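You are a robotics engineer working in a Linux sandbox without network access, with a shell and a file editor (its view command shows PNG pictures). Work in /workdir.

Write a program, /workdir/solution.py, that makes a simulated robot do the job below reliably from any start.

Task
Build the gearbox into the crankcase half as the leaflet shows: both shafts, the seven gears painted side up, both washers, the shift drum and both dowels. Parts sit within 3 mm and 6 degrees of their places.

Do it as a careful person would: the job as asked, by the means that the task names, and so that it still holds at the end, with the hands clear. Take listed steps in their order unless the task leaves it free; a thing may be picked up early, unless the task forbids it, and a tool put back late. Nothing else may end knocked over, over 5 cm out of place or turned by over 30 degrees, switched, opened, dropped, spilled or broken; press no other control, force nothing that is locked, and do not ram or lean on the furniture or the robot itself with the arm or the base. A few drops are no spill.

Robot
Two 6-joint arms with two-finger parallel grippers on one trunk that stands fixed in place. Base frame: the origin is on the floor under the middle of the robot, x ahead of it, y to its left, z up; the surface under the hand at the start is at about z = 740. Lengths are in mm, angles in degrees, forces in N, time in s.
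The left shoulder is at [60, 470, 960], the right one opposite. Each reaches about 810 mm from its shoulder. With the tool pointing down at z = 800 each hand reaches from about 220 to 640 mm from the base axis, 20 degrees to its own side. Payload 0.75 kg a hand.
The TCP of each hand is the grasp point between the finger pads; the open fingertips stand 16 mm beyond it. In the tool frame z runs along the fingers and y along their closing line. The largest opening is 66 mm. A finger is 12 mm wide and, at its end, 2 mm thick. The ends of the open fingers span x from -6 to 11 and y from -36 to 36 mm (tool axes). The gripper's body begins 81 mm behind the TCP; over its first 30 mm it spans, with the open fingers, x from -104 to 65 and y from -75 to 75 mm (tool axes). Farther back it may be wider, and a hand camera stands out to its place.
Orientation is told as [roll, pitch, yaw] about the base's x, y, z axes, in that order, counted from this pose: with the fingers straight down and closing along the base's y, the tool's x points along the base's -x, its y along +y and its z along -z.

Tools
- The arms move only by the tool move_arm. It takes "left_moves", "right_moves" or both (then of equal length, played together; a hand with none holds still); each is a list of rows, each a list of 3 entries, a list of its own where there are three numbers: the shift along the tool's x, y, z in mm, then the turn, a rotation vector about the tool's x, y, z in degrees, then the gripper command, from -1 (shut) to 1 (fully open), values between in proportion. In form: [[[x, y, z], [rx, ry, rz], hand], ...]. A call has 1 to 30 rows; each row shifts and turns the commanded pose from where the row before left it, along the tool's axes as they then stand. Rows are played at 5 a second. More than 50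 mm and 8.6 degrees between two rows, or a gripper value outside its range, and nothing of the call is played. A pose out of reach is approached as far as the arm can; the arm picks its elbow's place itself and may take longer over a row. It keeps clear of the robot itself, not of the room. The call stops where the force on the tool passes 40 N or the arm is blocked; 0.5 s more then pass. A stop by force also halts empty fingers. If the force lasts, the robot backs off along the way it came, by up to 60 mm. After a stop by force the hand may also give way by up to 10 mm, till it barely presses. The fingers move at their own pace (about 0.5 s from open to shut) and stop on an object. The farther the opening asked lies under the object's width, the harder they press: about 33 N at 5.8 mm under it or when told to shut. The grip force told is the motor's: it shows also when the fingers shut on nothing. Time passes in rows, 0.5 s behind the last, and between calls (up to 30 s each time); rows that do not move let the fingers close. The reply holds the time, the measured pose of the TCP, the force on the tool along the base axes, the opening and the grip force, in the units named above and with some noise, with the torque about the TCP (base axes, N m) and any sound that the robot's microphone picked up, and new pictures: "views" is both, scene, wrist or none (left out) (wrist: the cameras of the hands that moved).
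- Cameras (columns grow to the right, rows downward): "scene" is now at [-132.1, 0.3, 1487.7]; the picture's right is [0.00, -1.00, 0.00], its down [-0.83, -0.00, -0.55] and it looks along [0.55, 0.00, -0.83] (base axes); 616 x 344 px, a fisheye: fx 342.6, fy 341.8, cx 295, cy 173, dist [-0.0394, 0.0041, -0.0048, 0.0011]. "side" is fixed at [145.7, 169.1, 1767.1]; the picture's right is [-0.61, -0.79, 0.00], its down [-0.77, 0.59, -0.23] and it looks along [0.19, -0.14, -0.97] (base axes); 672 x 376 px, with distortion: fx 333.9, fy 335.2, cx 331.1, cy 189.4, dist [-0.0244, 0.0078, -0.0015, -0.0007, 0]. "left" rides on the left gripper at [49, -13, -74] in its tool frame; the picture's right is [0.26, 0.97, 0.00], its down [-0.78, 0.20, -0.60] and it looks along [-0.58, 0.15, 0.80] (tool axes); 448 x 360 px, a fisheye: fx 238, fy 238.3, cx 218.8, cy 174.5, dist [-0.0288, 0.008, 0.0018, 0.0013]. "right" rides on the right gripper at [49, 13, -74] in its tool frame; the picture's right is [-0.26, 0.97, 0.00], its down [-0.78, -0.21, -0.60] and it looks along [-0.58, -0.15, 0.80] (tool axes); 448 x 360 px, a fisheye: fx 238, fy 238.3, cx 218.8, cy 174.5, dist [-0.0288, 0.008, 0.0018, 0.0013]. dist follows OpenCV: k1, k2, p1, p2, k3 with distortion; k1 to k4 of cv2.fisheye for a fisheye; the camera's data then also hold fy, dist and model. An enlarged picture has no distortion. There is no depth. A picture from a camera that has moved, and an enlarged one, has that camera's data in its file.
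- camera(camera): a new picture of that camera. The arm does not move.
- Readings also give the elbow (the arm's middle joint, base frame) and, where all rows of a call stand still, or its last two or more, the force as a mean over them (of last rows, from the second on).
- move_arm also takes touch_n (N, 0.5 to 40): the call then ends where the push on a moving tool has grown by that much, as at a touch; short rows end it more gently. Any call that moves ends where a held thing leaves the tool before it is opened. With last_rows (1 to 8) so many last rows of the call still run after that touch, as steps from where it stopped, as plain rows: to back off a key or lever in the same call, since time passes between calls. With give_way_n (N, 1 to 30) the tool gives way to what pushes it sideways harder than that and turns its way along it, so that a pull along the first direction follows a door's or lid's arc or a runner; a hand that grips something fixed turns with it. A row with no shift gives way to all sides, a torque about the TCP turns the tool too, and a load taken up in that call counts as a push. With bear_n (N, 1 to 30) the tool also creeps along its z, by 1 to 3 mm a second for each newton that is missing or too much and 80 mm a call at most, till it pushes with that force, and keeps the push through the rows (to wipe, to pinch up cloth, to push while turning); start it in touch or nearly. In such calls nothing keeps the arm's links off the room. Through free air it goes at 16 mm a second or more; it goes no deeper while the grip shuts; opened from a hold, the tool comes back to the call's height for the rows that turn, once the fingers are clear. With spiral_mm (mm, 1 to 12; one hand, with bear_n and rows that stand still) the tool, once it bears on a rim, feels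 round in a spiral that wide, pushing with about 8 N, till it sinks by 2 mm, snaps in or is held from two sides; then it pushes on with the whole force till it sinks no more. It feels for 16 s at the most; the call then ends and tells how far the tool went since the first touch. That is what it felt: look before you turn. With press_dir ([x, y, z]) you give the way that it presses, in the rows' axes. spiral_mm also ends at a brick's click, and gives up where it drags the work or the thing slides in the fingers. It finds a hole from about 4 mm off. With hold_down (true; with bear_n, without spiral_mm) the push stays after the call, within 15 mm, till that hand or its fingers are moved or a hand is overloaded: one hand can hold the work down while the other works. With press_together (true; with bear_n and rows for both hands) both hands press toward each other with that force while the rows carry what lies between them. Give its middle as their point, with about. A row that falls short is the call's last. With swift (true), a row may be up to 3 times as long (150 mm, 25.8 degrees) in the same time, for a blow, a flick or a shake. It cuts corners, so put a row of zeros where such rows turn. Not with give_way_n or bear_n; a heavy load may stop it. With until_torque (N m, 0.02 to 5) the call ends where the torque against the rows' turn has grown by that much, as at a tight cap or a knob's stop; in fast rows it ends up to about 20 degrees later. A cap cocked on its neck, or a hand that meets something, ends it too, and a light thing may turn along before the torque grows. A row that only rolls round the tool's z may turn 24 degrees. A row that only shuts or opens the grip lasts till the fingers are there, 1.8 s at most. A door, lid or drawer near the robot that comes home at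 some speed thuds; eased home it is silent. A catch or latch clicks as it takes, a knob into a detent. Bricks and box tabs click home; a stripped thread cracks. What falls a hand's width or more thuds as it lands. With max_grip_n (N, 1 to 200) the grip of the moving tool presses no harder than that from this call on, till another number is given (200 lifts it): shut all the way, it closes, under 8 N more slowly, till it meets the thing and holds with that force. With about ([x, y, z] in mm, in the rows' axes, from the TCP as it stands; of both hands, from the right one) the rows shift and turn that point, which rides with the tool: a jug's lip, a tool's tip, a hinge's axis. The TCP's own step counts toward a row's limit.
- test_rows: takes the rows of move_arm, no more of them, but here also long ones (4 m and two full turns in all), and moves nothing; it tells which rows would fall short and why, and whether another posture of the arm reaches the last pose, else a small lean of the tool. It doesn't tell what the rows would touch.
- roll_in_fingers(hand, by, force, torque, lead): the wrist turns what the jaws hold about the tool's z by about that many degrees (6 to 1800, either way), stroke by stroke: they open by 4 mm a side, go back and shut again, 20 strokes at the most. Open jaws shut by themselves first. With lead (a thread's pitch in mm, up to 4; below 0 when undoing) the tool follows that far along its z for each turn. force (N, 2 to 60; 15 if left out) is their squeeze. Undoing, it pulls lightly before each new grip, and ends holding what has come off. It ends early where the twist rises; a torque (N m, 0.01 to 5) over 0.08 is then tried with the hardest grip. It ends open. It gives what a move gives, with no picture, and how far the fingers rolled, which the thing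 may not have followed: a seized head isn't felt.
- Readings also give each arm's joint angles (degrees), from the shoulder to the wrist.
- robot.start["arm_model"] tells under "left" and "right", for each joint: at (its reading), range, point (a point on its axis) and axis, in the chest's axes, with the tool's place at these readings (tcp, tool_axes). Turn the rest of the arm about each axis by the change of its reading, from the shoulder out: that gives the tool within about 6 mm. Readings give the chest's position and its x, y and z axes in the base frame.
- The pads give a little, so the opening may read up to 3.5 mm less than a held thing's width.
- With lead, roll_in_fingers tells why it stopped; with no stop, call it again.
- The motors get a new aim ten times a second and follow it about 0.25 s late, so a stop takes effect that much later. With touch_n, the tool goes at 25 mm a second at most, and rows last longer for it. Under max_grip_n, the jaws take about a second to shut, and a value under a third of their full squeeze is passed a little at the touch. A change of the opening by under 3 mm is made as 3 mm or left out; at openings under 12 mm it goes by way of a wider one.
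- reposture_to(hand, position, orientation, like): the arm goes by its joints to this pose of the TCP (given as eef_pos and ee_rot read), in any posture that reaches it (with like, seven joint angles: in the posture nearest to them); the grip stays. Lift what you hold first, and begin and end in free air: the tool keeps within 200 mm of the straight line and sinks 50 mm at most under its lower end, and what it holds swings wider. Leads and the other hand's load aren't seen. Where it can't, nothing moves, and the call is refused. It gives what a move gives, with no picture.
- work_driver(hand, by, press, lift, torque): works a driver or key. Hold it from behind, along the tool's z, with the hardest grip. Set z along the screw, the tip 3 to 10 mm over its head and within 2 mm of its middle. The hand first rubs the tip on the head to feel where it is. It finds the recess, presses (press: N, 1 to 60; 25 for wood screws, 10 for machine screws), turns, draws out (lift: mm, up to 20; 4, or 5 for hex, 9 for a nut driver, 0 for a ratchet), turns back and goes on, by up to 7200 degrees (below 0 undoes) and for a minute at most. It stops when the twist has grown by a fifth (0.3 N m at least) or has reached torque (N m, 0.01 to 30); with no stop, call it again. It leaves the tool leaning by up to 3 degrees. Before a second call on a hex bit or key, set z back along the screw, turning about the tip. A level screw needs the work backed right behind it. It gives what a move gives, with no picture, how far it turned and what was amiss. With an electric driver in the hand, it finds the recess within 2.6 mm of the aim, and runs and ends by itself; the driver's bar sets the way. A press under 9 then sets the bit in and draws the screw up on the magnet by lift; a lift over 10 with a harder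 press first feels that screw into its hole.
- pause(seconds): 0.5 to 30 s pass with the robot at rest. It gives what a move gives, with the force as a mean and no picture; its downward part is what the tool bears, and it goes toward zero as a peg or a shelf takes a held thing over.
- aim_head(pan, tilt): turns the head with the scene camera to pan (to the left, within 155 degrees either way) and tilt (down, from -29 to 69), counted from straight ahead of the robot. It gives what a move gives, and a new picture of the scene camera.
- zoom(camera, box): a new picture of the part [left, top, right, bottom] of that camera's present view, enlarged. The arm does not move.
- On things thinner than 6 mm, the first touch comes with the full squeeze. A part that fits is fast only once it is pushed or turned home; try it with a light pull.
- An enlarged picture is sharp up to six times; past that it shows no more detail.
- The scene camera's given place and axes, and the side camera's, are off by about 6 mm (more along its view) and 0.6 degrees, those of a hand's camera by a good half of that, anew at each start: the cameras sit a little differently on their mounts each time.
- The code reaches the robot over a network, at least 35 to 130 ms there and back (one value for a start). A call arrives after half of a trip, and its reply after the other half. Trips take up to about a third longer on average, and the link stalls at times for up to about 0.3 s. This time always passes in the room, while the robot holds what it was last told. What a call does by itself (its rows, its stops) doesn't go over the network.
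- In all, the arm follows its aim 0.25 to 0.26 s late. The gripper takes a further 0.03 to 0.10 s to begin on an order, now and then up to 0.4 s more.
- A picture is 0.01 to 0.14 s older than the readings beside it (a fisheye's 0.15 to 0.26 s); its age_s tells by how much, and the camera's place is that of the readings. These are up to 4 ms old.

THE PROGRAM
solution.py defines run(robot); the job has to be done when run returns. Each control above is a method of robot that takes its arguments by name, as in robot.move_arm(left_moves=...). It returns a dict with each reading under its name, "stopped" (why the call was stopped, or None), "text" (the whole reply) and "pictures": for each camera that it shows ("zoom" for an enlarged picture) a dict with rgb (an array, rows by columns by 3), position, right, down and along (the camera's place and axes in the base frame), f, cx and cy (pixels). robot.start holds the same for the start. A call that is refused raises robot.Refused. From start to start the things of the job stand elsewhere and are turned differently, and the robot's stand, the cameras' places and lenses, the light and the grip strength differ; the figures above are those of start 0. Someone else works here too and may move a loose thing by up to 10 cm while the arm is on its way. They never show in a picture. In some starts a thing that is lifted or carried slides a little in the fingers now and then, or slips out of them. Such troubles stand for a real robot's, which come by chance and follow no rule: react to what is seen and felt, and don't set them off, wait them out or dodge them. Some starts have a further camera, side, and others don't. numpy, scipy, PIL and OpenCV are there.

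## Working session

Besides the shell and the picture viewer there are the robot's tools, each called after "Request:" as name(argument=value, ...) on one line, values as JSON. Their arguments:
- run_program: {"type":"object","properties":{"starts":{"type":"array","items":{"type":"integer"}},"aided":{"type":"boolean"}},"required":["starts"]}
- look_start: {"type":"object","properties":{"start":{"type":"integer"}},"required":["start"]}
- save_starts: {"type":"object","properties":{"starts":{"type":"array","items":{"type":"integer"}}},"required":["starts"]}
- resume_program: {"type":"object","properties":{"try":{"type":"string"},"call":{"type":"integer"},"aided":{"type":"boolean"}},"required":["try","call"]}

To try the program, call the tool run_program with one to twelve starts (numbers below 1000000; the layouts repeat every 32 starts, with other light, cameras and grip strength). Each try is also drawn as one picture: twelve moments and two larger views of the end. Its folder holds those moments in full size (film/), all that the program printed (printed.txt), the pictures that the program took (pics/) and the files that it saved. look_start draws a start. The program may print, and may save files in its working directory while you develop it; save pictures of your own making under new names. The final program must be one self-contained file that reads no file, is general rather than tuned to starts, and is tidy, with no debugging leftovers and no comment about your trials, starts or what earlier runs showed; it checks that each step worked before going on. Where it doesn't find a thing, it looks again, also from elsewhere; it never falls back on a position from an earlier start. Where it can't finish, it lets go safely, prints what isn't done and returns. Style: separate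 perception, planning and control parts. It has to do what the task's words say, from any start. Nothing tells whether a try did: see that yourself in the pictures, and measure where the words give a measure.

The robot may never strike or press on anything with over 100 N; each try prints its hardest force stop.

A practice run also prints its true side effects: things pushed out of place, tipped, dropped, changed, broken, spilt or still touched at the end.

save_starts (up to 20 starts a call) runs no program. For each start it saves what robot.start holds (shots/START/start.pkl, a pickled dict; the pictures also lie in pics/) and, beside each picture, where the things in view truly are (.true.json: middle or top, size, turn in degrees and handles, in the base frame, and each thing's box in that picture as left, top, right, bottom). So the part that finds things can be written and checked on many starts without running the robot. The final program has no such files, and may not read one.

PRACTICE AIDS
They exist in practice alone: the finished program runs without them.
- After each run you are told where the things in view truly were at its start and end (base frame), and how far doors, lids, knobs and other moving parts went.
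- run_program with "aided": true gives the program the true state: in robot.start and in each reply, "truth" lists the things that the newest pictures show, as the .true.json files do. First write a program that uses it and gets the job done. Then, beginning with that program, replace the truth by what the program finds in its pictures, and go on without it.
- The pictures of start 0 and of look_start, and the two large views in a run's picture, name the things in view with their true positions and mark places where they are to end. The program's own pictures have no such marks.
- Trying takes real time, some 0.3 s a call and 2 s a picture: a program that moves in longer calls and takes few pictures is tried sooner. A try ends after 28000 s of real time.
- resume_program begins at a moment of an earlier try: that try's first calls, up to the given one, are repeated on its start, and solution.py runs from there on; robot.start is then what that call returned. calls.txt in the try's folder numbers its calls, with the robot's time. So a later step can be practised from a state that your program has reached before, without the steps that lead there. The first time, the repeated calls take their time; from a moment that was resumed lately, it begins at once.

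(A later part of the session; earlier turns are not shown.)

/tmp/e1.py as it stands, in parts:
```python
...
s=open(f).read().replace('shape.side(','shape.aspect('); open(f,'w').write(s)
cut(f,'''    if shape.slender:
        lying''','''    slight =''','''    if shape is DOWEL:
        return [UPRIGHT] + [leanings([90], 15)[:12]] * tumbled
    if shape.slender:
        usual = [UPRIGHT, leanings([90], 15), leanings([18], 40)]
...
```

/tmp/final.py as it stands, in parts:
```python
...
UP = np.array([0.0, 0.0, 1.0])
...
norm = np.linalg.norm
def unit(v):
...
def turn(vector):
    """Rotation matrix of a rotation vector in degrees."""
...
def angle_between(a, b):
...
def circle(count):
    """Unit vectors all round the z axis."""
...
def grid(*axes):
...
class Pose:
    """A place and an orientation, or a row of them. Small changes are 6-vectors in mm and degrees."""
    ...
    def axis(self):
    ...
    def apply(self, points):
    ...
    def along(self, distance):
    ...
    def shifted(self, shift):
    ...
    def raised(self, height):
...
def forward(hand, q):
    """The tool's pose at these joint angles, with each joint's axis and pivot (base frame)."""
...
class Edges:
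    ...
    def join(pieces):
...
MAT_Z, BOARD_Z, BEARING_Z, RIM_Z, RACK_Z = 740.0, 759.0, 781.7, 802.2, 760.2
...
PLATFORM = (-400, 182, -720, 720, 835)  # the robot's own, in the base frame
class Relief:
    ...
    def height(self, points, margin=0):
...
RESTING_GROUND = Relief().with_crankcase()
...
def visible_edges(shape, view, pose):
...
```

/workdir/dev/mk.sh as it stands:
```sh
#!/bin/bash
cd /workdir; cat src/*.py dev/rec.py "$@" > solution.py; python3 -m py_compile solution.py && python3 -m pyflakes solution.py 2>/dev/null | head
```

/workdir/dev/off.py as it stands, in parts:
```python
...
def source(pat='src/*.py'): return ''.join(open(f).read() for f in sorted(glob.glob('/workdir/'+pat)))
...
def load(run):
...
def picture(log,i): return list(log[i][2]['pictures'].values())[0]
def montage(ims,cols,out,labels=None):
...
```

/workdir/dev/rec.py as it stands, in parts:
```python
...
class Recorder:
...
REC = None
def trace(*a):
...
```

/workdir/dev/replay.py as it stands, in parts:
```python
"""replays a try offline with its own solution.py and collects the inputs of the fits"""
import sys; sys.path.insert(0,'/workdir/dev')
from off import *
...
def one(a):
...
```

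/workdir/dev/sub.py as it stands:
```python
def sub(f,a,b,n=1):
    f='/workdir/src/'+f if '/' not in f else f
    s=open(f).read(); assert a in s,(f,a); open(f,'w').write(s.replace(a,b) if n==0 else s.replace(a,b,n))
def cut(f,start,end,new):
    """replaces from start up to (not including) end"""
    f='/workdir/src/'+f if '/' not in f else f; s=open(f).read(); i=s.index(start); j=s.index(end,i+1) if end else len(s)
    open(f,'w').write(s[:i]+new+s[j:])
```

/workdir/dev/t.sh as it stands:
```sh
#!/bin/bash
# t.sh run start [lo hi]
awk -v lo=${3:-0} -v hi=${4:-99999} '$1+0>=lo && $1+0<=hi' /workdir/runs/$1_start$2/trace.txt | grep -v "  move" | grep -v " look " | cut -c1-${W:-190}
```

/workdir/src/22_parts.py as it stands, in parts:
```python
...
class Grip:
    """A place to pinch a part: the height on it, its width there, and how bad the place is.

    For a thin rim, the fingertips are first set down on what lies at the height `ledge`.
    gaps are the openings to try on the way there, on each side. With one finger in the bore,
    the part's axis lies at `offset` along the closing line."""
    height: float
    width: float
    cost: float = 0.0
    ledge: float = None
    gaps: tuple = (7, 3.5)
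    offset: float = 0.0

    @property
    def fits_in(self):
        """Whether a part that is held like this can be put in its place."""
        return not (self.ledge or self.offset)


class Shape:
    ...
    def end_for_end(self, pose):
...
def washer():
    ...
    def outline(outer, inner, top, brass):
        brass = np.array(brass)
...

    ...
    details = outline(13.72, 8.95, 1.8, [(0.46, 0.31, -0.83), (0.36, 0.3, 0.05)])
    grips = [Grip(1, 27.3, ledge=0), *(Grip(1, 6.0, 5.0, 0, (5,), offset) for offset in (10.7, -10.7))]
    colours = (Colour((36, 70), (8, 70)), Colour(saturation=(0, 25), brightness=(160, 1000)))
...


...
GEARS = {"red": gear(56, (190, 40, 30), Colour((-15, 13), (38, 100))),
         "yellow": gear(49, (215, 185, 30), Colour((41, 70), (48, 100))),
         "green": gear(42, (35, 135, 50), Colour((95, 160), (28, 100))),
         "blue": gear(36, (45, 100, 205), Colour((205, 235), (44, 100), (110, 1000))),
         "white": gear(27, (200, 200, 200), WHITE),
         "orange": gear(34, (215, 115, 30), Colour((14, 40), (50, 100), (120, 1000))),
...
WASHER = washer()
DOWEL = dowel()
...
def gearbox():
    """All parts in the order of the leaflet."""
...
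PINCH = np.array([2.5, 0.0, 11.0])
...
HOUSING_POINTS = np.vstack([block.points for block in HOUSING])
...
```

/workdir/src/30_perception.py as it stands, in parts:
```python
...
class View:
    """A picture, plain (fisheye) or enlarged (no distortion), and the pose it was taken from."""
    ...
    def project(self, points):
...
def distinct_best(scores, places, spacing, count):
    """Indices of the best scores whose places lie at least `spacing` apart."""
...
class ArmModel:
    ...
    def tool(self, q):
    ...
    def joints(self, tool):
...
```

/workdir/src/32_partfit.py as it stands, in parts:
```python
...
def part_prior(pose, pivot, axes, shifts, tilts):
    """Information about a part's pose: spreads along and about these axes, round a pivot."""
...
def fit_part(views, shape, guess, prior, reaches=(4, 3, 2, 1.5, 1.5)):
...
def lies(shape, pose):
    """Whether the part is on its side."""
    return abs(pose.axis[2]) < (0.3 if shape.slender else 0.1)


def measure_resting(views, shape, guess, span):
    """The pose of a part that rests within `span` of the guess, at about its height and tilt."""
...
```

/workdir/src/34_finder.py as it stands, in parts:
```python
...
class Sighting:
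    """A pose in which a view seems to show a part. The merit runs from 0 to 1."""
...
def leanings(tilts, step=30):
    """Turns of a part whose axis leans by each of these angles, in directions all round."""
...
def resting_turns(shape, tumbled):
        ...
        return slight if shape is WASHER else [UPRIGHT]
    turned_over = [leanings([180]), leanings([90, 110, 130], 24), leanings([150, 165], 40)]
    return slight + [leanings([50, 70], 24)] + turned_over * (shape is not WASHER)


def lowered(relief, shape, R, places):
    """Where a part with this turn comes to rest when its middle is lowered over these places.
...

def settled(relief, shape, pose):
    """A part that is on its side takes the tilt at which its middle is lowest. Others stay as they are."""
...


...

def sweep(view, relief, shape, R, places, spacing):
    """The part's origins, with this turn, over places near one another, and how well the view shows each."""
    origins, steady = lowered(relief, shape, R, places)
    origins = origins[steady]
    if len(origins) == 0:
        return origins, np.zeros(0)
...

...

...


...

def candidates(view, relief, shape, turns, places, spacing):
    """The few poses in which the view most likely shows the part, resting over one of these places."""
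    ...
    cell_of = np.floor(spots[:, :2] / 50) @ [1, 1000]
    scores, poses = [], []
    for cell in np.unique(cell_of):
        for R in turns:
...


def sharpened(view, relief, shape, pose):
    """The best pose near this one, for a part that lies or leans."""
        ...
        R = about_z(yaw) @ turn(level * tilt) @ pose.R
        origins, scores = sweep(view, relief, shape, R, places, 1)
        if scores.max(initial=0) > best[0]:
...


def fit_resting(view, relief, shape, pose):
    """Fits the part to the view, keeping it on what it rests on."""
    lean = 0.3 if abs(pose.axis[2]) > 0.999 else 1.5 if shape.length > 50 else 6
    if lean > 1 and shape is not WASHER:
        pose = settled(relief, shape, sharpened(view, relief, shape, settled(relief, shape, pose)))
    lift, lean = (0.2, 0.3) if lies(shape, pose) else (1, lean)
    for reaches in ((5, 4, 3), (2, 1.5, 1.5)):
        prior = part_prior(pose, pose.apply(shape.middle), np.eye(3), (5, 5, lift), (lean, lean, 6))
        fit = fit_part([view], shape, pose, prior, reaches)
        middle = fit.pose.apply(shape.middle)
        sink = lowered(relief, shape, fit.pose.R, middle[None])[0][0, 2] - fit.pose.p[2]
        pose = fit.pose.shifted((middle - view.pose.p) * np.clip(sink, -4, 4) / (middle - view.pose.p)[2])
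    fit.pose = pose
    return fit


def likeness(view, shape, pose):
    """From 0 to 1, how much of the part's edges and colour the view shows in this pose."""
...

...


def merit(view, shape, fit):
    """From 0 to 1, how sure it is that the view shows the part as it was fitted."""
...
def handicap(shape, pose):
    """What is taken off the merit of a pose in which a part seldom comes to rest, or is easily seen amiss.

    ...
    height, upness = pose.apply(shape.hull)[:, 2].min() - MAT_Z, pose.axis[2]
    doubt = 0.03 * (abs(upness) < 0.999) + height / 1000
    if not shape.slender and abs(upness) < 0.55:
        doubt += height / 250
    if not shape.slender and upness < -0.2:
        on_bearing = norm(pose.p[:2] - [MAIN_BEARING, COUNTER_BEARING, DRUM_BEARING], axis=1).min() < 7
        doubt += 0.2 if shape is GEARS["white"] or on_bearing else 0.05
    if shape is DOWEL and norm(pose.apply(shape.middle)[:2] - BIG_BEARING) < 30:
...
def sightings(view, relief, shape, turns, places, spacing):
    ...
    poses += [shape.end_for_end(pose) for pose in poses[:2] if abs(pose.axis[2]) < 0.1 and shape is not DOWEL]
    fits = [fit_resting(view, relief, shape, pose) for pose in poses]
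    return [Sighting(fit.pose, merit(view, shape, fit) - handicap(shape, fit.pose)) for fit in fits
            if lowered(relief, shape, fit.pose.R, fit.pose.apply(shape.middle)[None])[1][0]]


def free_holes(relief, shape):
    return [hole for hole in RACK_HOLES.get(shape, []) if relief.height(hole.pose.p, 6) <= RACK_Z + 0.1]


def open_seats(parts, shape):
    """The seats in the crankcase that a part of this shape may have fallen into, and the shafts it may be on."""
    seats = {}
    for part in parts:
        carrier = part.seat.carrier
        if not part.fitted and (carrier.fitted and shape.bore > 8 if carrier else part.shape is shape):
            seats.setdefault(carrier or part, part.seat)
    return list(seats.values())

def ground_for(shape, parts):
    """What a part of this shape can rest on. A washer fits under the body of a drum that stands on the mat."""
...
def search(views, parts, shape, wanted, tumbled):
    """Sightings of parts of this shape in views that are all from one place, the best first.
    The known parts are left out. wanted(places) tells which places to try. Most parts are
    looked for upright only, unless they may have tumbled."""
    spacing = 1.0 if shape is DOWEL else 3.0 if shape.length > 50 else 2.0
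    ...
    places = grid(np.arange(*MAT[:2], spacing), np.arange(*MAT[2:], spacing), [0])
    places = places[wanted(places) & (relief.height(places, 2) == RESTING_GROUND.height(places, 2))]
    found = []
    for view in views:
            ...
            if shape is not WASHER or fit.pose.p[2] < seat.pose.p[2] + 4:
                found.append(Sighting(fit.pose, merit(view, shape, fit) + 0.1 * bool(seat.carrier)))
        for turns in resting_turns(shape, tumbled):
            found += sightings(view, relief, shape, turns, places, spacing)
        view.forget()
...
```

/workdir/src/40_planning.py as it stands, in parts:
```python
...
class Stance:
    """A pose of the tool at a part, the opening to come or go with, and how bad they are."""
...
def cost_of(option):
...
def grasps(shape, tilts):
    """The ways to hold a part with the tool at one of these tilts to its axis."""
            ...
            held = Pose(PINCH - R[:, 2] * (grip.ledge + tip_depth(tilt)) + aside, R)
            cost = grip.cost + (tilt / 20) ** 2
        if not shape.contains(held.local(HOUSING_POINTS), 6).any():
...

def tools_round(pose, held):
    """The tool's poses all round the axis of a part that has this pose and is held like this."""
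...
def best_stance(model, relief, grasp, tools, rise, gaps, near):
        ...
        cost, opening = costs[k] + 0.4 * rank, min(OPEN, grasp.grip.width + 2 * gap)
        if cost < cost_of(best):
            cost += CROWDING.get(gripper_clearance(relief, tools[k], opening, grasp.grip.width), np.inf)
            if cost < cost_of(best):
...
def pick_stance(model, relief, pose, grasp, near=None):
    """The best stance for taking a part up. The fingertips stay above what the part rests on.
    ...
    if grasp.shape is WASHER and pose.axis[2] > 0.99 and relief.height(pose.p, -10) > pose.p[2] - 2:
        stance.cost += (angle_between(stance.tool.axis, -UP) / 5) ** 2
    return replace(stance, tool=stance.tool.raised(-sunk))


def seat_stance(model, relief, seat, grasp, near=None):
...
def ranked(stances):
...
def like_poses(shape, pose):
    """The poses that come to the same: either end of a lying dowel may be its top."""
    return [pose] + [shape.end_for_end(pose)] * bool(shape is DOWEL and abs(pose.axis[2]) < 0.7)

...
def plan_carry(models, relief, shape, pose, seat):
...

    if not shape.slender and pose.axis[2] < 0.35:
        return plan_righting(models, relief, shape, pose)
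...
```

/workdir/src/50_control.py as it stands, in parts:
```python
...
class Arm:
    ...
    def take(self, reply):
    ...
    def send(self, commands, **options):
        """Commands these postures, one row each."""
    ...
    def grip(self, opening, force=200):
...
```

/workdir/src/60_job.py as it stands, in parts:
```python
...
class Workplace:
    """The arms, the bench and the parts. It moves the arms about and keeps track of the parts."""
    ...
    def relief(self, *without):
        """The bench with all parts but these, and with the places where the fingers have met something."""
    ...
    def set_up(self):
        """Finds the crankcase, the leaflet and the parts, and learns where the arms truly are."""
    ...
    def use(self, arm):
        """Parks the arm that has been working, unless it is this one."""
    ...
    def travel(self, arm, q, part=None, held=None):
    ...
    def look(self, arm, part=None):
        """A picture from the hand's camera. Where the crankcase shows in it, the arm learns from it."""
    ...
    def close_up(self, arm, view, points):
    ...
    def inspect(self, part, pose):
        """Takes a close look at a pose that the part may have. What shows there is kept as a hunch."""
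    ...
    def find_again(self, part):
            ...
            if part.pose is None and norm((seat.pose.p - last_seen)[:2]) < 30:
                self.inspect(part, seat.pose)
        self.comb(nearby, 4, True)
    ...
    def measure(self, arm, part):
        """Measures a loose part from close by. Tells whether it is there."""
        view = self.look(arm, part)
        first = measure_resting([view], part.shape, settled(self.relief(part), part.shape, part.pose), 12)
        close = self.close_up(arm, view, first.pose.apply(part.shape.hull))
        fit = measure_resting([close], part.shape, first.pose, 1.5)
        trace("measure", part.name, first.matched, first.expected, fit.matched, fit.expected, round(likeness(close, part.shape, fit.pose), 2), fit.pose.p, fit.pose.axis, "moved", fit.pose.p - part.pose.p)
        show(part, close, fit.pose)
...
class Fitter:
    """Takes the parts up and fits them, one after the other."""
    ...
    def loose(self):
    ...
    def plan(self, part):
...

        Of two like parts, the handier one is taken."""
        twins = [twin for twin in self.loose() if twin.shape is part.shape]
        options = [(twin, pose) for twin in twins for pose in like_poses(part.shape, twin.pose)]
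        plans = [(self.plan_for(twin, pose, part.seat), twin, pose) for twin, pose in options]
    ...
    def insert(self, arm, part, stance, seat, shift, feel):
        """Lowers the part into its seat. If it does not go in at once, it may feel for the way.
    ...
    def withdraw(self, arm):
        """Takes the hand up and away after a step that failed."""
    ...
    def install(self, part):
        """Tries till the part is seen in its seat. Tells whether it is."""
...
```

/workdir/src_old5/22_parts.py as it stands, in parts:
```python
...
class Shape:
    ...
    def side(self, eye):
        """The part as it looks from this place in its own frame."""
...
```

```bash
cd /workdir && cat > /tmp/e.py <<'E'
import sys; sys.path.insert(0,'/workdir/dev')
from sub import *
F='34_finder.py'
sub('40_planning.py','''def tools_round(pose, held):''','''def nears_body(hand, q):
    """Whether the robot, going by its own readings, would keep the gripper off its platform in this posture."""
    x, _, z = forward(hand, q)[0].apply(HOUSING_POINTS).T
    return (x < PLATFORM[1] + np.where(z < PLATFORM[4] + 25, 3, -14)).any()


def tools_round(pose, held):''')
sub('40_planning.py','''            if cost < cost_of(best):
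                best = Stance(''','''            if cost < cost_of(best) and not nears_body(model.hand, postures[0, k]):
                best = Stance(''')
sub(F,'''    turned_over = [leanings([180]), leanings([90, 110, 130], 24), leanings([150, 165], 40)]
    return slight + [leanings([50, 70], 24)] + turned_over * (shape is not WASHER)
''','''    turned_over = [leanings([180]), leanings([90, 110, 130], 24), leanings([150, 165], 40)]
    return slight + [leanings([50, 70], 24)] + ([leanings([90], 20)] if shape is WASHER else turned_over)
''')
sub(F,'''def settled(relief, shape, pose):''','''def resting(relief, shape, R, places):
    """The origins of a part with this turn, over those of these places where it would stay so."""
    origins, steady = lowered(relief, shape, R, places)
    return origins[steady]


def sunk_by(relief, shape, pose):
    """How far a part with this pose is under its place of rest."""
    return lowered(relief, shape, pose.R, pose.apply(shape.middle)[None])[0][0, 2] - pose.p[2]


def mirrored(view, shape, pose):
    """The other pose, if there is one, that looks much the same: a washer's lean mirrored in the line of sight."""
    middle = pose.apply(shape.middle)
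    R = turn(unit(view.pose.p - middle) * 180) @ pose.R
    return [Pose(middle - R @ shape.middle, R)] if shape is WASHER and pose.axis[2] < 0.99 else []


def settled(relief, shape, pose):''')
sub(F,'''def sweep(view, relief, shape, R, places, spacing):
    """The part's origins, with this turn, over places near one another, and how well the view shows each."""
    origins, steady = lowered(relief, shape, R, places)
    origins = origins[steady]
    if len(origins) == 0:''','''def sweep(view, shape, R, origins, spacing):
    """Of origins near one another, those where the view may show a part with this turn, and how well it does."""
    if len(origins) == 0:''')
sub(F,'''def candidates(view, relief''','''def best_poses(view, shape, trials, spacing):
    """The few poses in which the view most likely shows the part. A trial is a turn with origins to sweep."""
    scores, poses = [], []
    for R, origins in trials:
        origins, score = sweep(view, shape, R, origins, spacing)
        for k in distinct_best(score, origins, 6, 2):
            scores.append(score[k])
            poses.append(Pose(origins[k], R))
    ends = np.array([[*pose.p, *pose.along(max(shape.length, 20))] for pose in poses])
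    chosen = distinct_best(scores, ends, 7, 3) + distinct_best(scores, ends, max(20, shape.length * 0.8), 3)
    return [poses[k] for k in dict.fromkeys(chosen)]


def candidates(view, relief''')
cut(F,'''    scores, poses = [], []
    for cell in np.unique''','def sharpened','''    cells = [spots[cell_of == cell] for cell in np.unique(cell_of)]
    return best_poses(view, shape, [(R, resting(relief, shape, R, cell)) for cell in cells for R in turns], spacing)


''')
sub(F,'''sweep(view, relief, shape, R, places, 1)''','''sweep(view, shape, R, resting(relief, shape, R, places), 1)''')
cut(F,'def fit_resting','def likeness','''def fit_resting(view, relief, shape, pose):
    """Fits the part to the view, keeping it on what it rests on. Also tells how far the view would have it off that."""
    lean = 0.3 if abs(pose.axis[2]) > 0.999 else 1.5 if shape.length > 50 else 6
    if lean > 1 and shape is not WASHER:
        pose = settled(relief, shape, sharpened(view, relief, shape, settled(relief, shape, pose)))
    lift, lean = (0.2, 0.3) if lies(shape, pose) else (1, lean)
    for reaches in ((5, 4, 3), (2, 1.5, 1.5)):
        prior = part_prior(pose, pose.apply(shape.middle), np.eye(3), (5, 5, lift), (lean, lean, 6))
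        fit = fit_part([view], shape, pose, prior, reaches)
        ray, sink = fit.pose.apply(shape.middle) - view.pose.p, np.clip(sunk_by(relief, shape, fit.pose), -4, 4)
        pose = fit.pose.shifted(ray * sink / ray[2])
    return replace(fit, pose=pose), abs(sink)


''')
cut(F,'''    fits = [fit_resting(view''','def free_holes','''    fits = [fit_resting(view, relief, shape, pose) for pose in poses]
    poses = [pose for fit, _ in fits if fit.share > 0.5 for pose in mirrored(view, shape, fit.pose)]
    fits += [fit_resting(view, relief, shape, pose) for pose in poses]
    return [Sighting(fit.pose, merit(view, shape, fit) - handicap(shape, fit.pose) - 0.02 * gap * (shape is WASHER))
            for fit, gap in fits if len(resting(relief, shape, fit.pose.R, fit.pose.apply(shape.middle)[None]))]


def hanging(view, shape, seat):
    """Where the view seems to show a ring that hangs aslant on the shaft above this seat."""
    middles = seat.pose.p + grid([-2, 0, 2], [-2, 0, 2], np.arange(4, seat.depth + shape.length / 2 + 2, 1.5))
    poses = best_poses(view, shape, [(R, middles - R @ shape.middle) for R in leanings([14, 30])], 2)
    fits = [measure_resting([view], shape, pose, 1) for pose in poses[:3]]
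    return [Sighting(fit.pose, merit(view, shape, fit)) for fit in fits
            if norm((fit.pose.apply(shape.middle) - seat.pose.p)[:2]) < 6 and fit.pose.p[2] > seat.pose.p[2] + 3]


''')
sub(F,'''    looked for upright only, unless they may have tumbled."""''','''    looked for upright only, unless they may have tumbled. A washer can lie on the fitted gears."""''')
sub(F,'''    places = places[wanted(places) & (relief.height(places, 2) == RESTING_GROUND.height(places, 2))]
''','''    bare = ground_for(shape, [part for part in parts if shape is WASHER and part.fitted and part.seat.carrier])
    places = places[wanted(places) & (relief.height(places, 2) == bare.height(places, 2))]
''')
sub(F,'''+ 0.1 * bool(seat.carrier)))
''','''+ 0.1 * bool(seat.carrier)))
            found += hanging(view, shape, seat) if seat.carrier else []
''')
sub('32_partfit.py','''    """Whether the part is on its side."""
    return abs(pose.axis[2]) < (0.3 if shape.slender else 0.1)''','''    """Whether the part is on its side. A washer is too thin to have one."""
    return abs(pose.axis[2]) < (0.3 if shape.slender else 0.1) and shape is not WASHER''')
# grasps
P='22_parts.py'
sub(P,'''    For a thin rim, the fingertips are first set down on what lies at the height `ledge`.
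''','''    For a thin rim, the fingertips are first set down on what lies at the height `ledge`, or go past it.
''')
sub(P,'''        return not (self.ledge or self.offset)''','''        return (self.ledge or 0) <= 0 and not self.offset''')
sub(P,'''    grips = [Grip(1, 27.3, ledge=0), *(Grip(1, 6.0, 5.0, 0, (5,), offset) for offset in (10.7, -10.7))]''',
'''    grips = [Grip(1, 27.3, 0.0, 0), Grip(1, 27.3, 1.5, -4), *(Grip(1, 6.0, 5.0, 0, (5,), at) for at in (10.7, -10.7))]''')
Q='40_planning.py'
sub(Q,'''grip.cost + (tilt / 20) ** 2''','''grip.cost + (tilt / (20 if grip.ledge >= 0 else 40)) ** 2''')
sub(Q,'''        stance.cost += (angle_between(stance.tool.axis, -UP) / 5) ** 2
''','''        stance.cost += (angle_between(stance.tool.axis, -UP) / 5) ** 2
    if grasp.grip.ledge == 0:
        stance.cost += (max(0, angle_between(pose.axis, UP) - 30) / 8) ** 2
''')
sub(Q,'''    """The poses that come to the same: either end of a lying dowel may be its top."""
    return [pose] + [shape.end_for_end(pose)] * bool(shape is DOWEL and abs(pose.axis[2]) < 0.7)''',
'''    """The poses that come to the same: either end of a dowel or a washer that has tipped over may be its top."""
    return [pose] + [shape.end_for_end(pose)] * bool(shape in (DOWEL, WASHER) and pose.axis[2] < 0.7)''')
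sub(Q,'''    if not shape.slender and pose.axis[2] < 0.35:''','''    if shape in GEARS.values() and pose.axis[2] < 0.35:''')
J='60_job.py'
sub(J,'''                self.inspect(part, seat.pose)''','''                self.inspect(part, seat.pose.raised(20 if seat.carrier else 0))''')
sub(J,'''        view = self.look(arm, part)
        first = measure_resting([view], part.shape, settled(self.relief(part), part.shape, part.pose), 12)
        close = self.close_up(arm, view, first.pose.apply(part.shape.hull))
        fit = measure_resting([close], part.shape, first.pose, 1.5)
''','''        view, relief = self.look(arm, part), self.relief(part)
        first = measure_resting([view], part.shape, settled(relief, part.shape, part.pose), 12)
        close = self.close_up(arm, view, first.pose.apply(part.shape.hull))
        fit = measure_closely(close, relief, part.shape, first.pose)
''')
sub(F,'''def likeness(view''','''def measure_closely(view, relief, shape, pose):
    """Fits the part to a close view. Of two poses that look alike, the true one rests on the ground."""
    fits = [measure_resting([view], shape, guess, 1.5) for guess in (pose, *mirrored(view, shape, pose))]
    return max(fits, key=lambda fit: fit.share - 0.04 * min(6, abs(sunk_by(relief, shape, fit.pose))))


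def likeness(view''')
sub(J,'''        Of two like parts, the handier one is taken."""
        twins = [twin for twin in self.loose() if twin.shape is part.shape]
''','''        Of two like parts, the handier one is taken, unless the other has got caught up on the shafts."""
        twins = [twin for twin in self.loose() if twin.shape is part.shape]
        twins = [twin for twin in twins if twin.middle[2] > RIM_Z + 15] or twins
''')
E
python3 /tmp/e.py && dev/mk.sh dev/base.py && cat dev/drop2.py && cat dev/replay.py | head -40
```

```text
# practice only: lays parts down or lets them fall, and leaves the rest to the program
_rng = None
_state = dict(mode=None, rows=None, dropped=False)
_send = Arm.send
def _let_fall(arm):
    w = arm.held_width; arm.opening = w + 4.5
    _send_raw(arm, [arm.command] * 3); arm.opening = 0; _state['dropped'] = True; _state['mode'] = None
    arm.held_width = w; _send(arm, [arm.command] * 4)
def _send_raw(arm, commands):
    w, arm.held_width = arm.held_width, None
    try: _send(arm, commands)
    finally: arm.held_width = w
def send(arm, commands, **options):
    mode = _state['mode']
    if arm.held_width is None or mode is None: return _send(arm, commands, **options)
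    if mode[0] == 'way' and len(commands) > 8:
        k = max(1, int(mode[1] * (len(commands) - 2)))
        _send(arm, commands[:k]); trace('DROP way', mode, arm.tool.p); _let_fall(arm); return _send(arm, commands[k:])
    if mode[0] == 'hover' and _state.get('travelled'):
        if _state['rows'] <= 0: trace('DROP hover', mode, arm.tool.p); _let_fall(arm)
        _state['rows'] -= 1
    if len(commands) > 8: _state['travelled'] = True
    return _send(arm, commands, **options)
Arm.send = send
def _key(part): return {'gear': part.name.replace(' gear', ' marked gear'), 'washer': 'thrust washer', 'dowel': 'case dowel'}.get(part.name.split()[-1], part.name)
_O = None
def tell(part, tag):
    trace(tag, part.name, [((np.array(t['centre']) - _O).round(1).tolist(), t['tilt']) for t in REC.truth if t['name'] == _key(part)])
_inspect = Workplace.inspect
def inspect(place, part, pose):
    _inspect(place, part, pose); tell(part, '  TRUE')
    REC.note('itruth', part.name, [t for t in REC.truth if t['name'] == _key(part)], _O, [(p.name, p.pose.p, p.pose.R, p.fitted) for p in place.parts if p.pose is not None and p is not part], pose.p, pose.R)
Workplace.inspect = inspect
_measure = Workplace.measure
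def measure(place, arm, part):
    r = _measure(place, arm, part); tell(part, '  TRUE'); return r
Workplace.measure = measure
def tumble(fitter, part, tilt):
    place = fitter.place; relief = place.relief(part); now = angle_between(part.pose.axis, UP)
    tilts = [t for t in range(-174, 181, 6) if max(abs(abs(t) - now), abs(abs(t) - tilt)) < 57]
    takes = ranked(pick_stance(m, relief, part.pose, g) for m, g in product(fitter.models, grasps(part.shape, tilts)) if g.cost < 1)
    seats = spare_seats(relief, part.shape, tilt); seats = [s for s in seats if not s.depth]; seats = [seats[k] for k in _rng.permutation(len(seats))[:40]]
    plan = plan_aside(takes, relief, seats, lambda *_: 0)
    trace('TUMBLE', part.name, tilt, plan and (round(plan.cost, 1), plan.seat.pose.apply(part.shape.middle)))
    if plan: fitter.carry(part, plan)
def main(robot):
    global _rng, _O
    place = Workplace(robot); _rng = np.random.default_rng(int(abs(robot.start['left_eef_pos'][0]) * 1000))
    T = {t['name']: np.array(t['centre']) for t in robot.start['truth']}
    _O = T['main shaft'] * [1, 1, 0] + [-85.0, 188.8, 0] if 'main shaft' in T else T['countershaft'] * [1, 1, 0] + [-35, 238.8, 0]
    place.set_up(); fitter = Fitter(place)
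    for part in place.parts:
        what = choose(part, _rng)
        if part.fitted or part.pose is None: what = None
        if what == 'tumble':
            try:
                for tilt in (90,) if part.shape.slender else (90, 180): tumble(fitter, part, tilt)
                part.last_seen, part.pose = part.middle, None
            except Trouble as trouble: trace('TROUBLE tumbling', trouble)
        elif what:
            _state.update(dropped=False, travelled=False, rows=int(_rng.integers(0, 3)), mode=what)
        done = fitter.install(part); _state['mode'] = None
        trace('RESULT', part.name, what, done); print(part.name, what, done); tell(part, '  END')
        if not done:
            if part.pose is None: part.last_seen = None
            if part.shape.length > 100: break
            part.fitted = True
            for later in place.parts[place.parts.index(part) + 1:]:
                if part.seat.carrier and later.seat.carrier is part.seat.carrier:
                    later.seat = Seat(later.seat.pose.raised(-15.25), later.seat.mouth, later.seat.carrier)
    place.use(None)
"""replays a try offline with its own solution.py and collects the inputs of the fits"""
import sys; sys.path.insert(0,'/workdir/dev')
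from off import *
from multiprocessing import Pool
class Done(BaseException): pass
class Fake:
    class Refused(Exception): pass
    def __init__(s,log,upto): s.log=log; s.i=0; s.start=log[0][2]; s.upto=upto
    def __getattr__(s,name):
        def call(**k):
            s.i+=1
            if s.i>=min(s.upto,len(s.log)) or s.log[s.i][0]!=name: raise Done()
            r=s.log[s.i][2]
            if 'refused' in r: raise s.Refused()
            return r
        return call
def one(a):
    run,upto=a
    d='/workdir/runs/'+run; log,notes=load(d); os.makedirs('/tmp/rp',exist_ok=True); os.chdir('/tmp/rp')
    G={'__name__':'sol'}; import types; m=types.ModuleType('sol'); sys.modules['sol']=m; G=m.__dict__
    exec(open(d+'/solution.py').read(),G)
    R=Fake(log,upto); out=[]; G['trace']=lambda *a:None; G['show']=lambda *a:None; G['print']=lambda *a:None
    P=lambda p:None if p is None else (p.p,p.R)
    W=G['Workplace']; mh=W.measure_held; f=G['measure_held']; cur={}
    def hook(views,shape,tool,guess,slack):
        if slack==3:
            out.append(dict(run=run,i=R.i,name=cur['part'].name,view=P(views[0].pose),balance=cur['arm'].balance,tool=P(tool),width=cur['arm'].width,guess=P(guess),parts=[P(p.pose) for p in cur['w'].parts]))
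        return f(views,shape,tool,guess,slack)
    def mh2(s,arm,part,held):
        cur.update(w=s,arm=arm,part=part); return mh(s,arm,part,held)
    G['measure_held']=hook; W.measure_held=mh2
    try: G['main'](R)
    except Done: pass
    print(run,'got to',R.i,len(out),flush=True)
    return out
if __name__=='__main__':
    with Pool(2) as P: res=sum(P.map(one,[('016_start0',525),('016_start2',520),('016_start7',480),('016_start18',490),('016_start22',585),('016_start24',250)],1),[])
    pickle.dump(res,open('/workdir/dev/held.pkl','wb'))
```

```bash
cd /workdir && cat > dev/w7.py <<'E'
# re-runs the washer search on the close looks of earlier tries
import sys; sys.path.insert(0,'/workdir/dev')
from off import *
import time
exec(source('src/[0-4]*.py')); trace=lambda *a:None
from multiprocessing import Pool
def one(a):
    run,call=a; log,notes=load(run); out=[]
    n=[n for n in notes if n[1]=='fit' and n[0]==call][0]
    parts=gearbox()
    for p in parts[:9]: p.pose,p.fitted=p.seat.pose,True
    p=picture(log,call); v=View(dict(p,rgb=p['rgb']),Pose(n[3],n[4]),n[7].get('balance',1.0),[RESTING_GROUND,*parts]); mid=Pose(n[5],n[6]).apply(WASHER.middle)
    t=time.time(); S=search([v],parts,WASHER,lambda pl:norm(pl[...,:2]-mid[:2],axis=-1)<15,True)
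    im=p['rgb'].copy(); k=270/max(im.shape[:2]); im=cv2.resize(im,None,fx=k,fy=k,interpolation=cv2.INTER_AREA)
    if S:
        for x,y in v.project(visible_edges(WASHER,v,S[0].pose).points): cv2.circle(im,(int(x*k),int(y*k)),1,(255,0,255),-1)
    return f'{run[4:]}:{call} {time.time()-t:.1f}s '+' | '.join(f'{s.merit:.2f} {s.pose.apply(WASHER.middle)} {s.pose.axis}' for s in S[:2]),im
A=[]
for spec in sys.argv[1:]:
    run,*calls=spec.split(':')
    if not calls: calls=[l.split()[0] for l in open(f'runs/{run}/trace.txt') if re.search('inspected.*washer',l)][:8]
    A+=[(run,int(c)) for c in calls]
with Pool(2) as P: R=P.map(one,A,1)
for t,_ in R: print(t)
montage([i for _,i in R][:30],6,'pics.png',[t.split()[0] for t,_ in R])
E
OMP_NUM_THREADS=1 python3 dev/w7.py 029_start228:499:574:632 029_start219:438:468:477:550:622:628:671 024_start108 026_start84
```

```text
start228:499 1.1s 0.74 [ -1.65  -0.14 878.31] [-0.59  0.17  0.79] | 0.10 [  0.7   -0.05 847.37] [ 0. -0.  1.]
start228:574 1.3s 0.81 [ -1.23   0.43 879.62] [-0.57  0.21  0.8 ] | 0.17 [ 19.64 -15.2  871.  ] [0.74 0.03 0.67]
start228:632 1.0s 0.27 [-18.32  48.62 794.16] [0.4  0.47 0.79] | 0.03 [-26.05  67.29 786.69] [-0.33  0.08  0.94]
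start219:438 1.2s 0.87 [-148.69 -227.47  746.27] [-0.04  0.39  0.92]
start219:468 0.8s 0.38 [-146.54 -224.47  752.97] [-0.47 -0.79  0.4 ] | 0.05 [-158.06 -209.02  753.63] [-0.95 -0.24  0.2 ]
start219:477 0.6s 0.54 [-146.52 -222.57  753.4 ] [-0.53 -0.8   0.29]
start219:550 1.0s 0.85 [-145.5  -221.61  753.72] [-0.64 -0.76  0.03]
start219:622 1.0s 0.75 [-145.11 -221.51  753.73] [-0.64 -0.77  0.03]
start219:628 1.0s 0.84 [-146.09 -221.74  753.71] [-0.65 -0.76  0.03]
start219:671 0.5s 0.73 [-145.36 -223.27  753.73] [ 0.66  0.74 -0.09]
start108:383 0.9s 0.76 [  9.67 -78.63 782.05] [-0.08 -0.01  1.  ] | -0.09 [ 25.43 -77.34 793.71] [ 0.64 -0.76  0.14]
start108:436 0.4s 0.16 [ -1.75  -2.48 888.32] [ 0.15 -0.49  0.86] | 0.11 [  0.28  -0.15 845.87] [ 0. -0.  1.]
start108:470 0.1s 
start108:500 1.4s 0.19 [194.15 -50.87 752.41] [0.87 0.07 0.49]
start84:494 1.0s 0.19 [  2.01  -0.32 873.84] [0.25 0.14 0.96] | -0.13 [ -9.49  -9.98 859.29] [ 0.11 -0.45  0.89]
start84:524 1.0s 0.04 [ -19.79 -107.43  793.36] [-0.    0.95  0.3 ] | -0.01 [-30.56 -94.16 781.  ] [-0.  0.  1.]
start84:548 1.2s 0.15 [-10.24  39.89 792.03] [-0.12  0.44  0.89]
start84:575 0.8s 0.26 [ 215.41 -388.09  752.52] [ 0.88 -0.    0.48] | 0.06 [ 225.51 -372.72  753.5 ] [-0.94 -0.21  0.26]
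start84:581 1.1s 0.19 [ -1.53   0.77 877.08] [ 0.13 -0.15  0.98] | 0.10 [  0.05   0.16 846.85] [-0.  0.  1.]
```

View /workdir/view/pics.png

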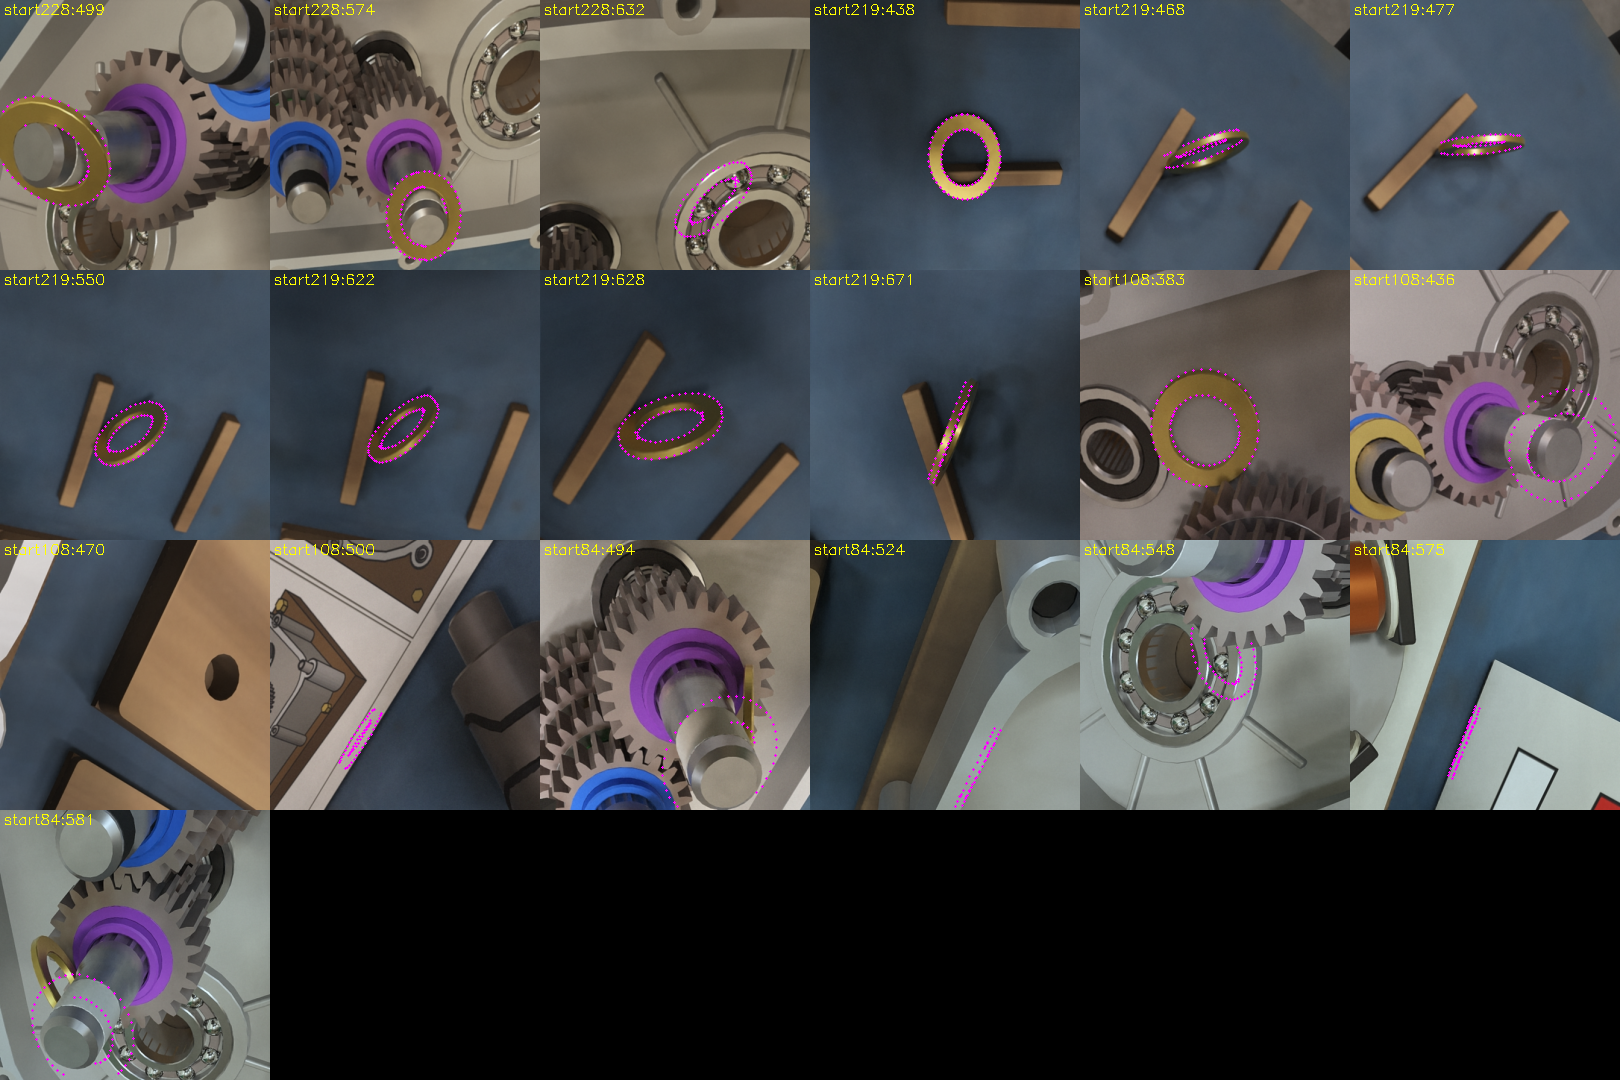

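```bash
cd /workdir && python3 - <<'E'
import sys; sys.path.insert(0,'/workdir/dev')
from sub import *
sub('34_finder.py','''    doubt = 0.03 * (abs(upness) < 0.999) + height / 1000
    if not shape.slender and abs(upness) < 0.55:
        doubt += height / 250
''','''    doubt = 0.03 * (abs(upness) < 0.999) + height / 1000
    if shape is WASHER:
        return min(doubt, 0.08)
    if not shape.slender and abs(upness) < 0.55:
        doubt += height / 250
''')
E
OMP_NUM_THREADS=1 python3 dev/w7.py 029_start228:632:523:599:656:706 026_start84 024_start108:470:500; grep -n "washer" runs/026_start84/trace.txt | sed -n 3,12p | cut -c1-200;  W=170 dev/t.sh 026 84 470 492; grep -n "DROP\|FALL\|TROUBLE\|left the" runs/024_start108/trace.txt | cut -c1-150
```

```text
start228:632 1.1s 0.31 [-20.24  46.76 798.72] [-0.72 -0.69 -0.02] | 0.18 [-23.61  64.43 793.84] [ 0.59 -0.02  0.81]
start228:523 1.4s 0.35 [ 204.07 -147.85  752.91] [0.91 0.09 0.41]
start228:599 1.2s 0.22 [ 203.94 -159.33  750.3 ] [ 0.7  -0.06  0.71] | 0.00 [ 197.75 -142.02  749.27] [0.28 0.56 0.78]
start228:656 0.7s 0.20 [173.72 162.7  748.36] [0.5  0.23 0.83] | 0.18 [165.98 186.14 753.72] [-0.94 -0.35 -0.02]
start228:706 1.5s 0.26 [ 216.98 -160.8   753.73] [ 0.27 -0.96 -0.1 ] | 0.03 [ 196.87 -146.1   741.  ] [ 0. -0.  1.]
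start84:494 1.0s 0.24 [ 15.24   2.35 855.47] [-0.83 -0.55 -0.1 ] | 0.08 [-11.48 -10.21 855.46] [ 0.95  0.3  -0.04]
start84:524 1.2s 0.20 [ -19.79 -107.43  793.36] [-0.    0.95  0.3 ] | -0.01 [-30.56 -94.16 781.  ] [-0.  0.  1.]
start84:548 1.3s 0.19 [-14.71  35.38 798.28] [0.49 0.81 0.32] | 0.16 [  4.43  43.17 798.73] [-0.88  0.46  0.09]
start84:575 0.8s 0.26 [ 215.41 -388.09  752.52] [ 0.88 -0.    0.48] | 0.06 [ 225.51 -372.72  753.5 ] [-0.94 -0.21  0.26]
start84:581 1.3s 0.19 [ -1.53   0.77 877.08] [ 0.13 -0.15  0.98] | 0.10 [  0.05   0.16 846.85] [-0.  0.  1.]
start108:470 0.1s 
start108:500 1.6s 0.19 [194.15 -50.87 752.41] [0.87 0.07 0.49]
394: 348 plan main shaft's washer right 0.0 0.2 lean 0 0 1 0.0 ('via', array([-119.,  -25.,  740.]))
398: 354 measure main shaft's washer 87 87 71 87 0.9 [-174.28 -148.26  739.95] [0. 0. 1.] moved [-0.31  0.93 -0.1 ]
420: 375 plan main shaft's washer left 0.2 2.4 lean 0 7 1 0.0 
424: 381 measure main shaft's washer 86 86 57 86 0.9 [-117.94  -23.01  739.85] [-0. -0.  1.] moved [ 1.06  1.99 -0.15]
438: 395 held main shaft's washer 22 85 shift [-1.5   0.39  0.18] turn [-0.08 -2.67 -0.  ] w 26.3
441: 398 held main shaft's washer 22 83 shift [-1.45  0.39 -0.06] turn [-0.02 -1.01 -0.  ] w 26.3
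444: 401 held main shaft's washer 20 83 shift [-1.5   0.43  0.55] turn [-0.06 -1.37 -0.  ] w 26.3
457: 415 TROUBLE main shaft's washer it cannot be made out in the fingers
458: 415 plan main shaft's washer left 0.0 2.4 lean 0 7 1 0.0 
461: 418 measure main shaft's washer 88 88 65 87 0.9 [-97.77 245.89 740.06] [ 0. -0.  1.] moved [-0.77  0.89  0.06]
 470 held main shaft's washer 24 83 shift [-0.53  0.48 -0.08] turn [ 0.06 -1.07  0.  ] w 26.3
 470 replanned 2.4 [ 0.82  0.32  3.23 -1.28 -0.53  0.  ]
 476 over mouth [-0.46  0.08 -5.25]
 479 entered 0 [-0.75  0.44  4.17] [ 5.7 -5.2  7.1]
 483 down 18.9 [  0.81   2.96 -18.89] [  9.5 -12.2  19.3]
 489 seated main shaft's washer 12 47 0.0 [-0.11 -0.15  0.12] [0. 0. 1.]
 491 TROUBLE main shaft's washer it is not in its seat
416: 372 STOPPED stopped in row 30 (right hand): the held thing left the tool; the commanded pose is now the measured one
418: 374 TROUBLE holding it left the fingers
420: 377 TROUBLE countershaft's washer it left the fingers
479: 428 STOPPED stopped in row 16 (right hand): the held thing left the tool; the commanded pose is now the measured one
481: 430 TROUBLE holding it left the fingers
483: 433 TROUBLE main shaft's washer it left the fingers
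552: 512 TROUBLE main shaft's washer it is nowhere to be seen
```

```bash
cd /workdir && cat > dev/drop3.py <<'E'
# practice only: builds up to the washers, then lets a washer fall over the case again and again
def _let_fall(arm):
    arm.opening = arm.held_width + 4.5; arm.held_width, arm.payload = None, 0.0
    arm.send([arm.command] * 3)
_seen = []
_truth0 = Recorder._truth
def _truth(s, r):
    _truth0(s, r)
    for t in r.get('truth') or []:
        if t['name'] == KEY[0]: _seen.append((len(s.log) - 1, t))
Recorder._truth = _truth
KEY = ['thrust washer']
def main(robot):
    place = Workplace(robot); rng = np.random.default_rng(int(abs(robot.start['left_eef_pos'][0]) * 1000))
    T = {t['name']: np.array(t['centre']) for t in robot.start['truth']}
    O = T['main shaft'] * [1, 1, 0] + [-85.0, 188.8, 0] if 'main shaft' in T else T['countershaft'] * [1, 1, 0] + [-35, 238.8, 0]
    place.set_up(); fitter = Fitter(place)
    for part in place.parts[:11]:
        if not fitter.install(part): print('stopped at', part.name); return
    washers = place.parts[9:11]
    for trial in range(TRIALS):
        able = [w for w in washers if w.fitted]
        if not able or _time.time() - REC.t0 > 1900: break
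        part = able[int(rng.integers(len(able)))]; part.fitted = False
        relief = place.relief(part)
        takes = ranked(pick_stance(m, relief, part.pose, g) for m, g in product(fitter.models, grasps(WASHER, (0, 7, -7, 14, -14))) if g.grip.ledge == 0 and not g.grip.offset)
        arm = place.arms[takes[0].model.hand]
        try:
            place.use(arm); grasp = fitter.take(arm, part, takes[0])
            d = rng.uniform(0, 5) if rng.random() < 0.15 else rng.uniform(5, 105)
            way = unit(np.array([-150, rng.uniform(-300, 30) if rng.random() < 0.8 else rng.uniform(30, 250), 0]))
            at = part.seat.pose.p * [1, 1, 0] + way * d + UP * max(824, 908 - 2 * max(0, d - 45))
            place.travel(arm, arm.model.joints(arm.tool.shifted(at - (arm.tool @ grasp.held).p)), part, grasp.held)
            _let_fall(arm)
        except Trouble as trouble:
            trace('TROUBLE unfitting', trouble); at = None
        part.last_seen, part.pose = arm.tool.apply(PINCH), None
        first = len(REC.log); trace('DROP', trial, at); fitter.withdraw(arm)
        done = all([fitter.install(w) for w in washers if w is part or (not w.fitted and w.last_seen is not None)])
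        others = [w.seat.pose.p for w in washers if w is not part]
        lay = [((np.array(t['centre']) - O).round(0).tolist(), t['tilt']) for k, t in _seen if k >= first and norm(np.array(t['centre']) - O - others[0]) > 5]
        end = [((np.array(t['centre']) - O).round(0).tolist(), t['tilt']) for k, t in _seen if k == _seen[-1][0]]
        line = f'RESULT {trial} {done} calls {first}+{len(REC.log) - first} from {at if at is None else at.round(0)} lay {lay[:1]} end {end}'
        trace(line); print(line)
        if not done:
            for w in washers:
                if not w.fitted: w.last_seen = w.pose = None
    place.use(None)
TRIALS = 9
E
dev/mk.sh dev/base.py dev/drop3.py
```

```text
(no output)
```

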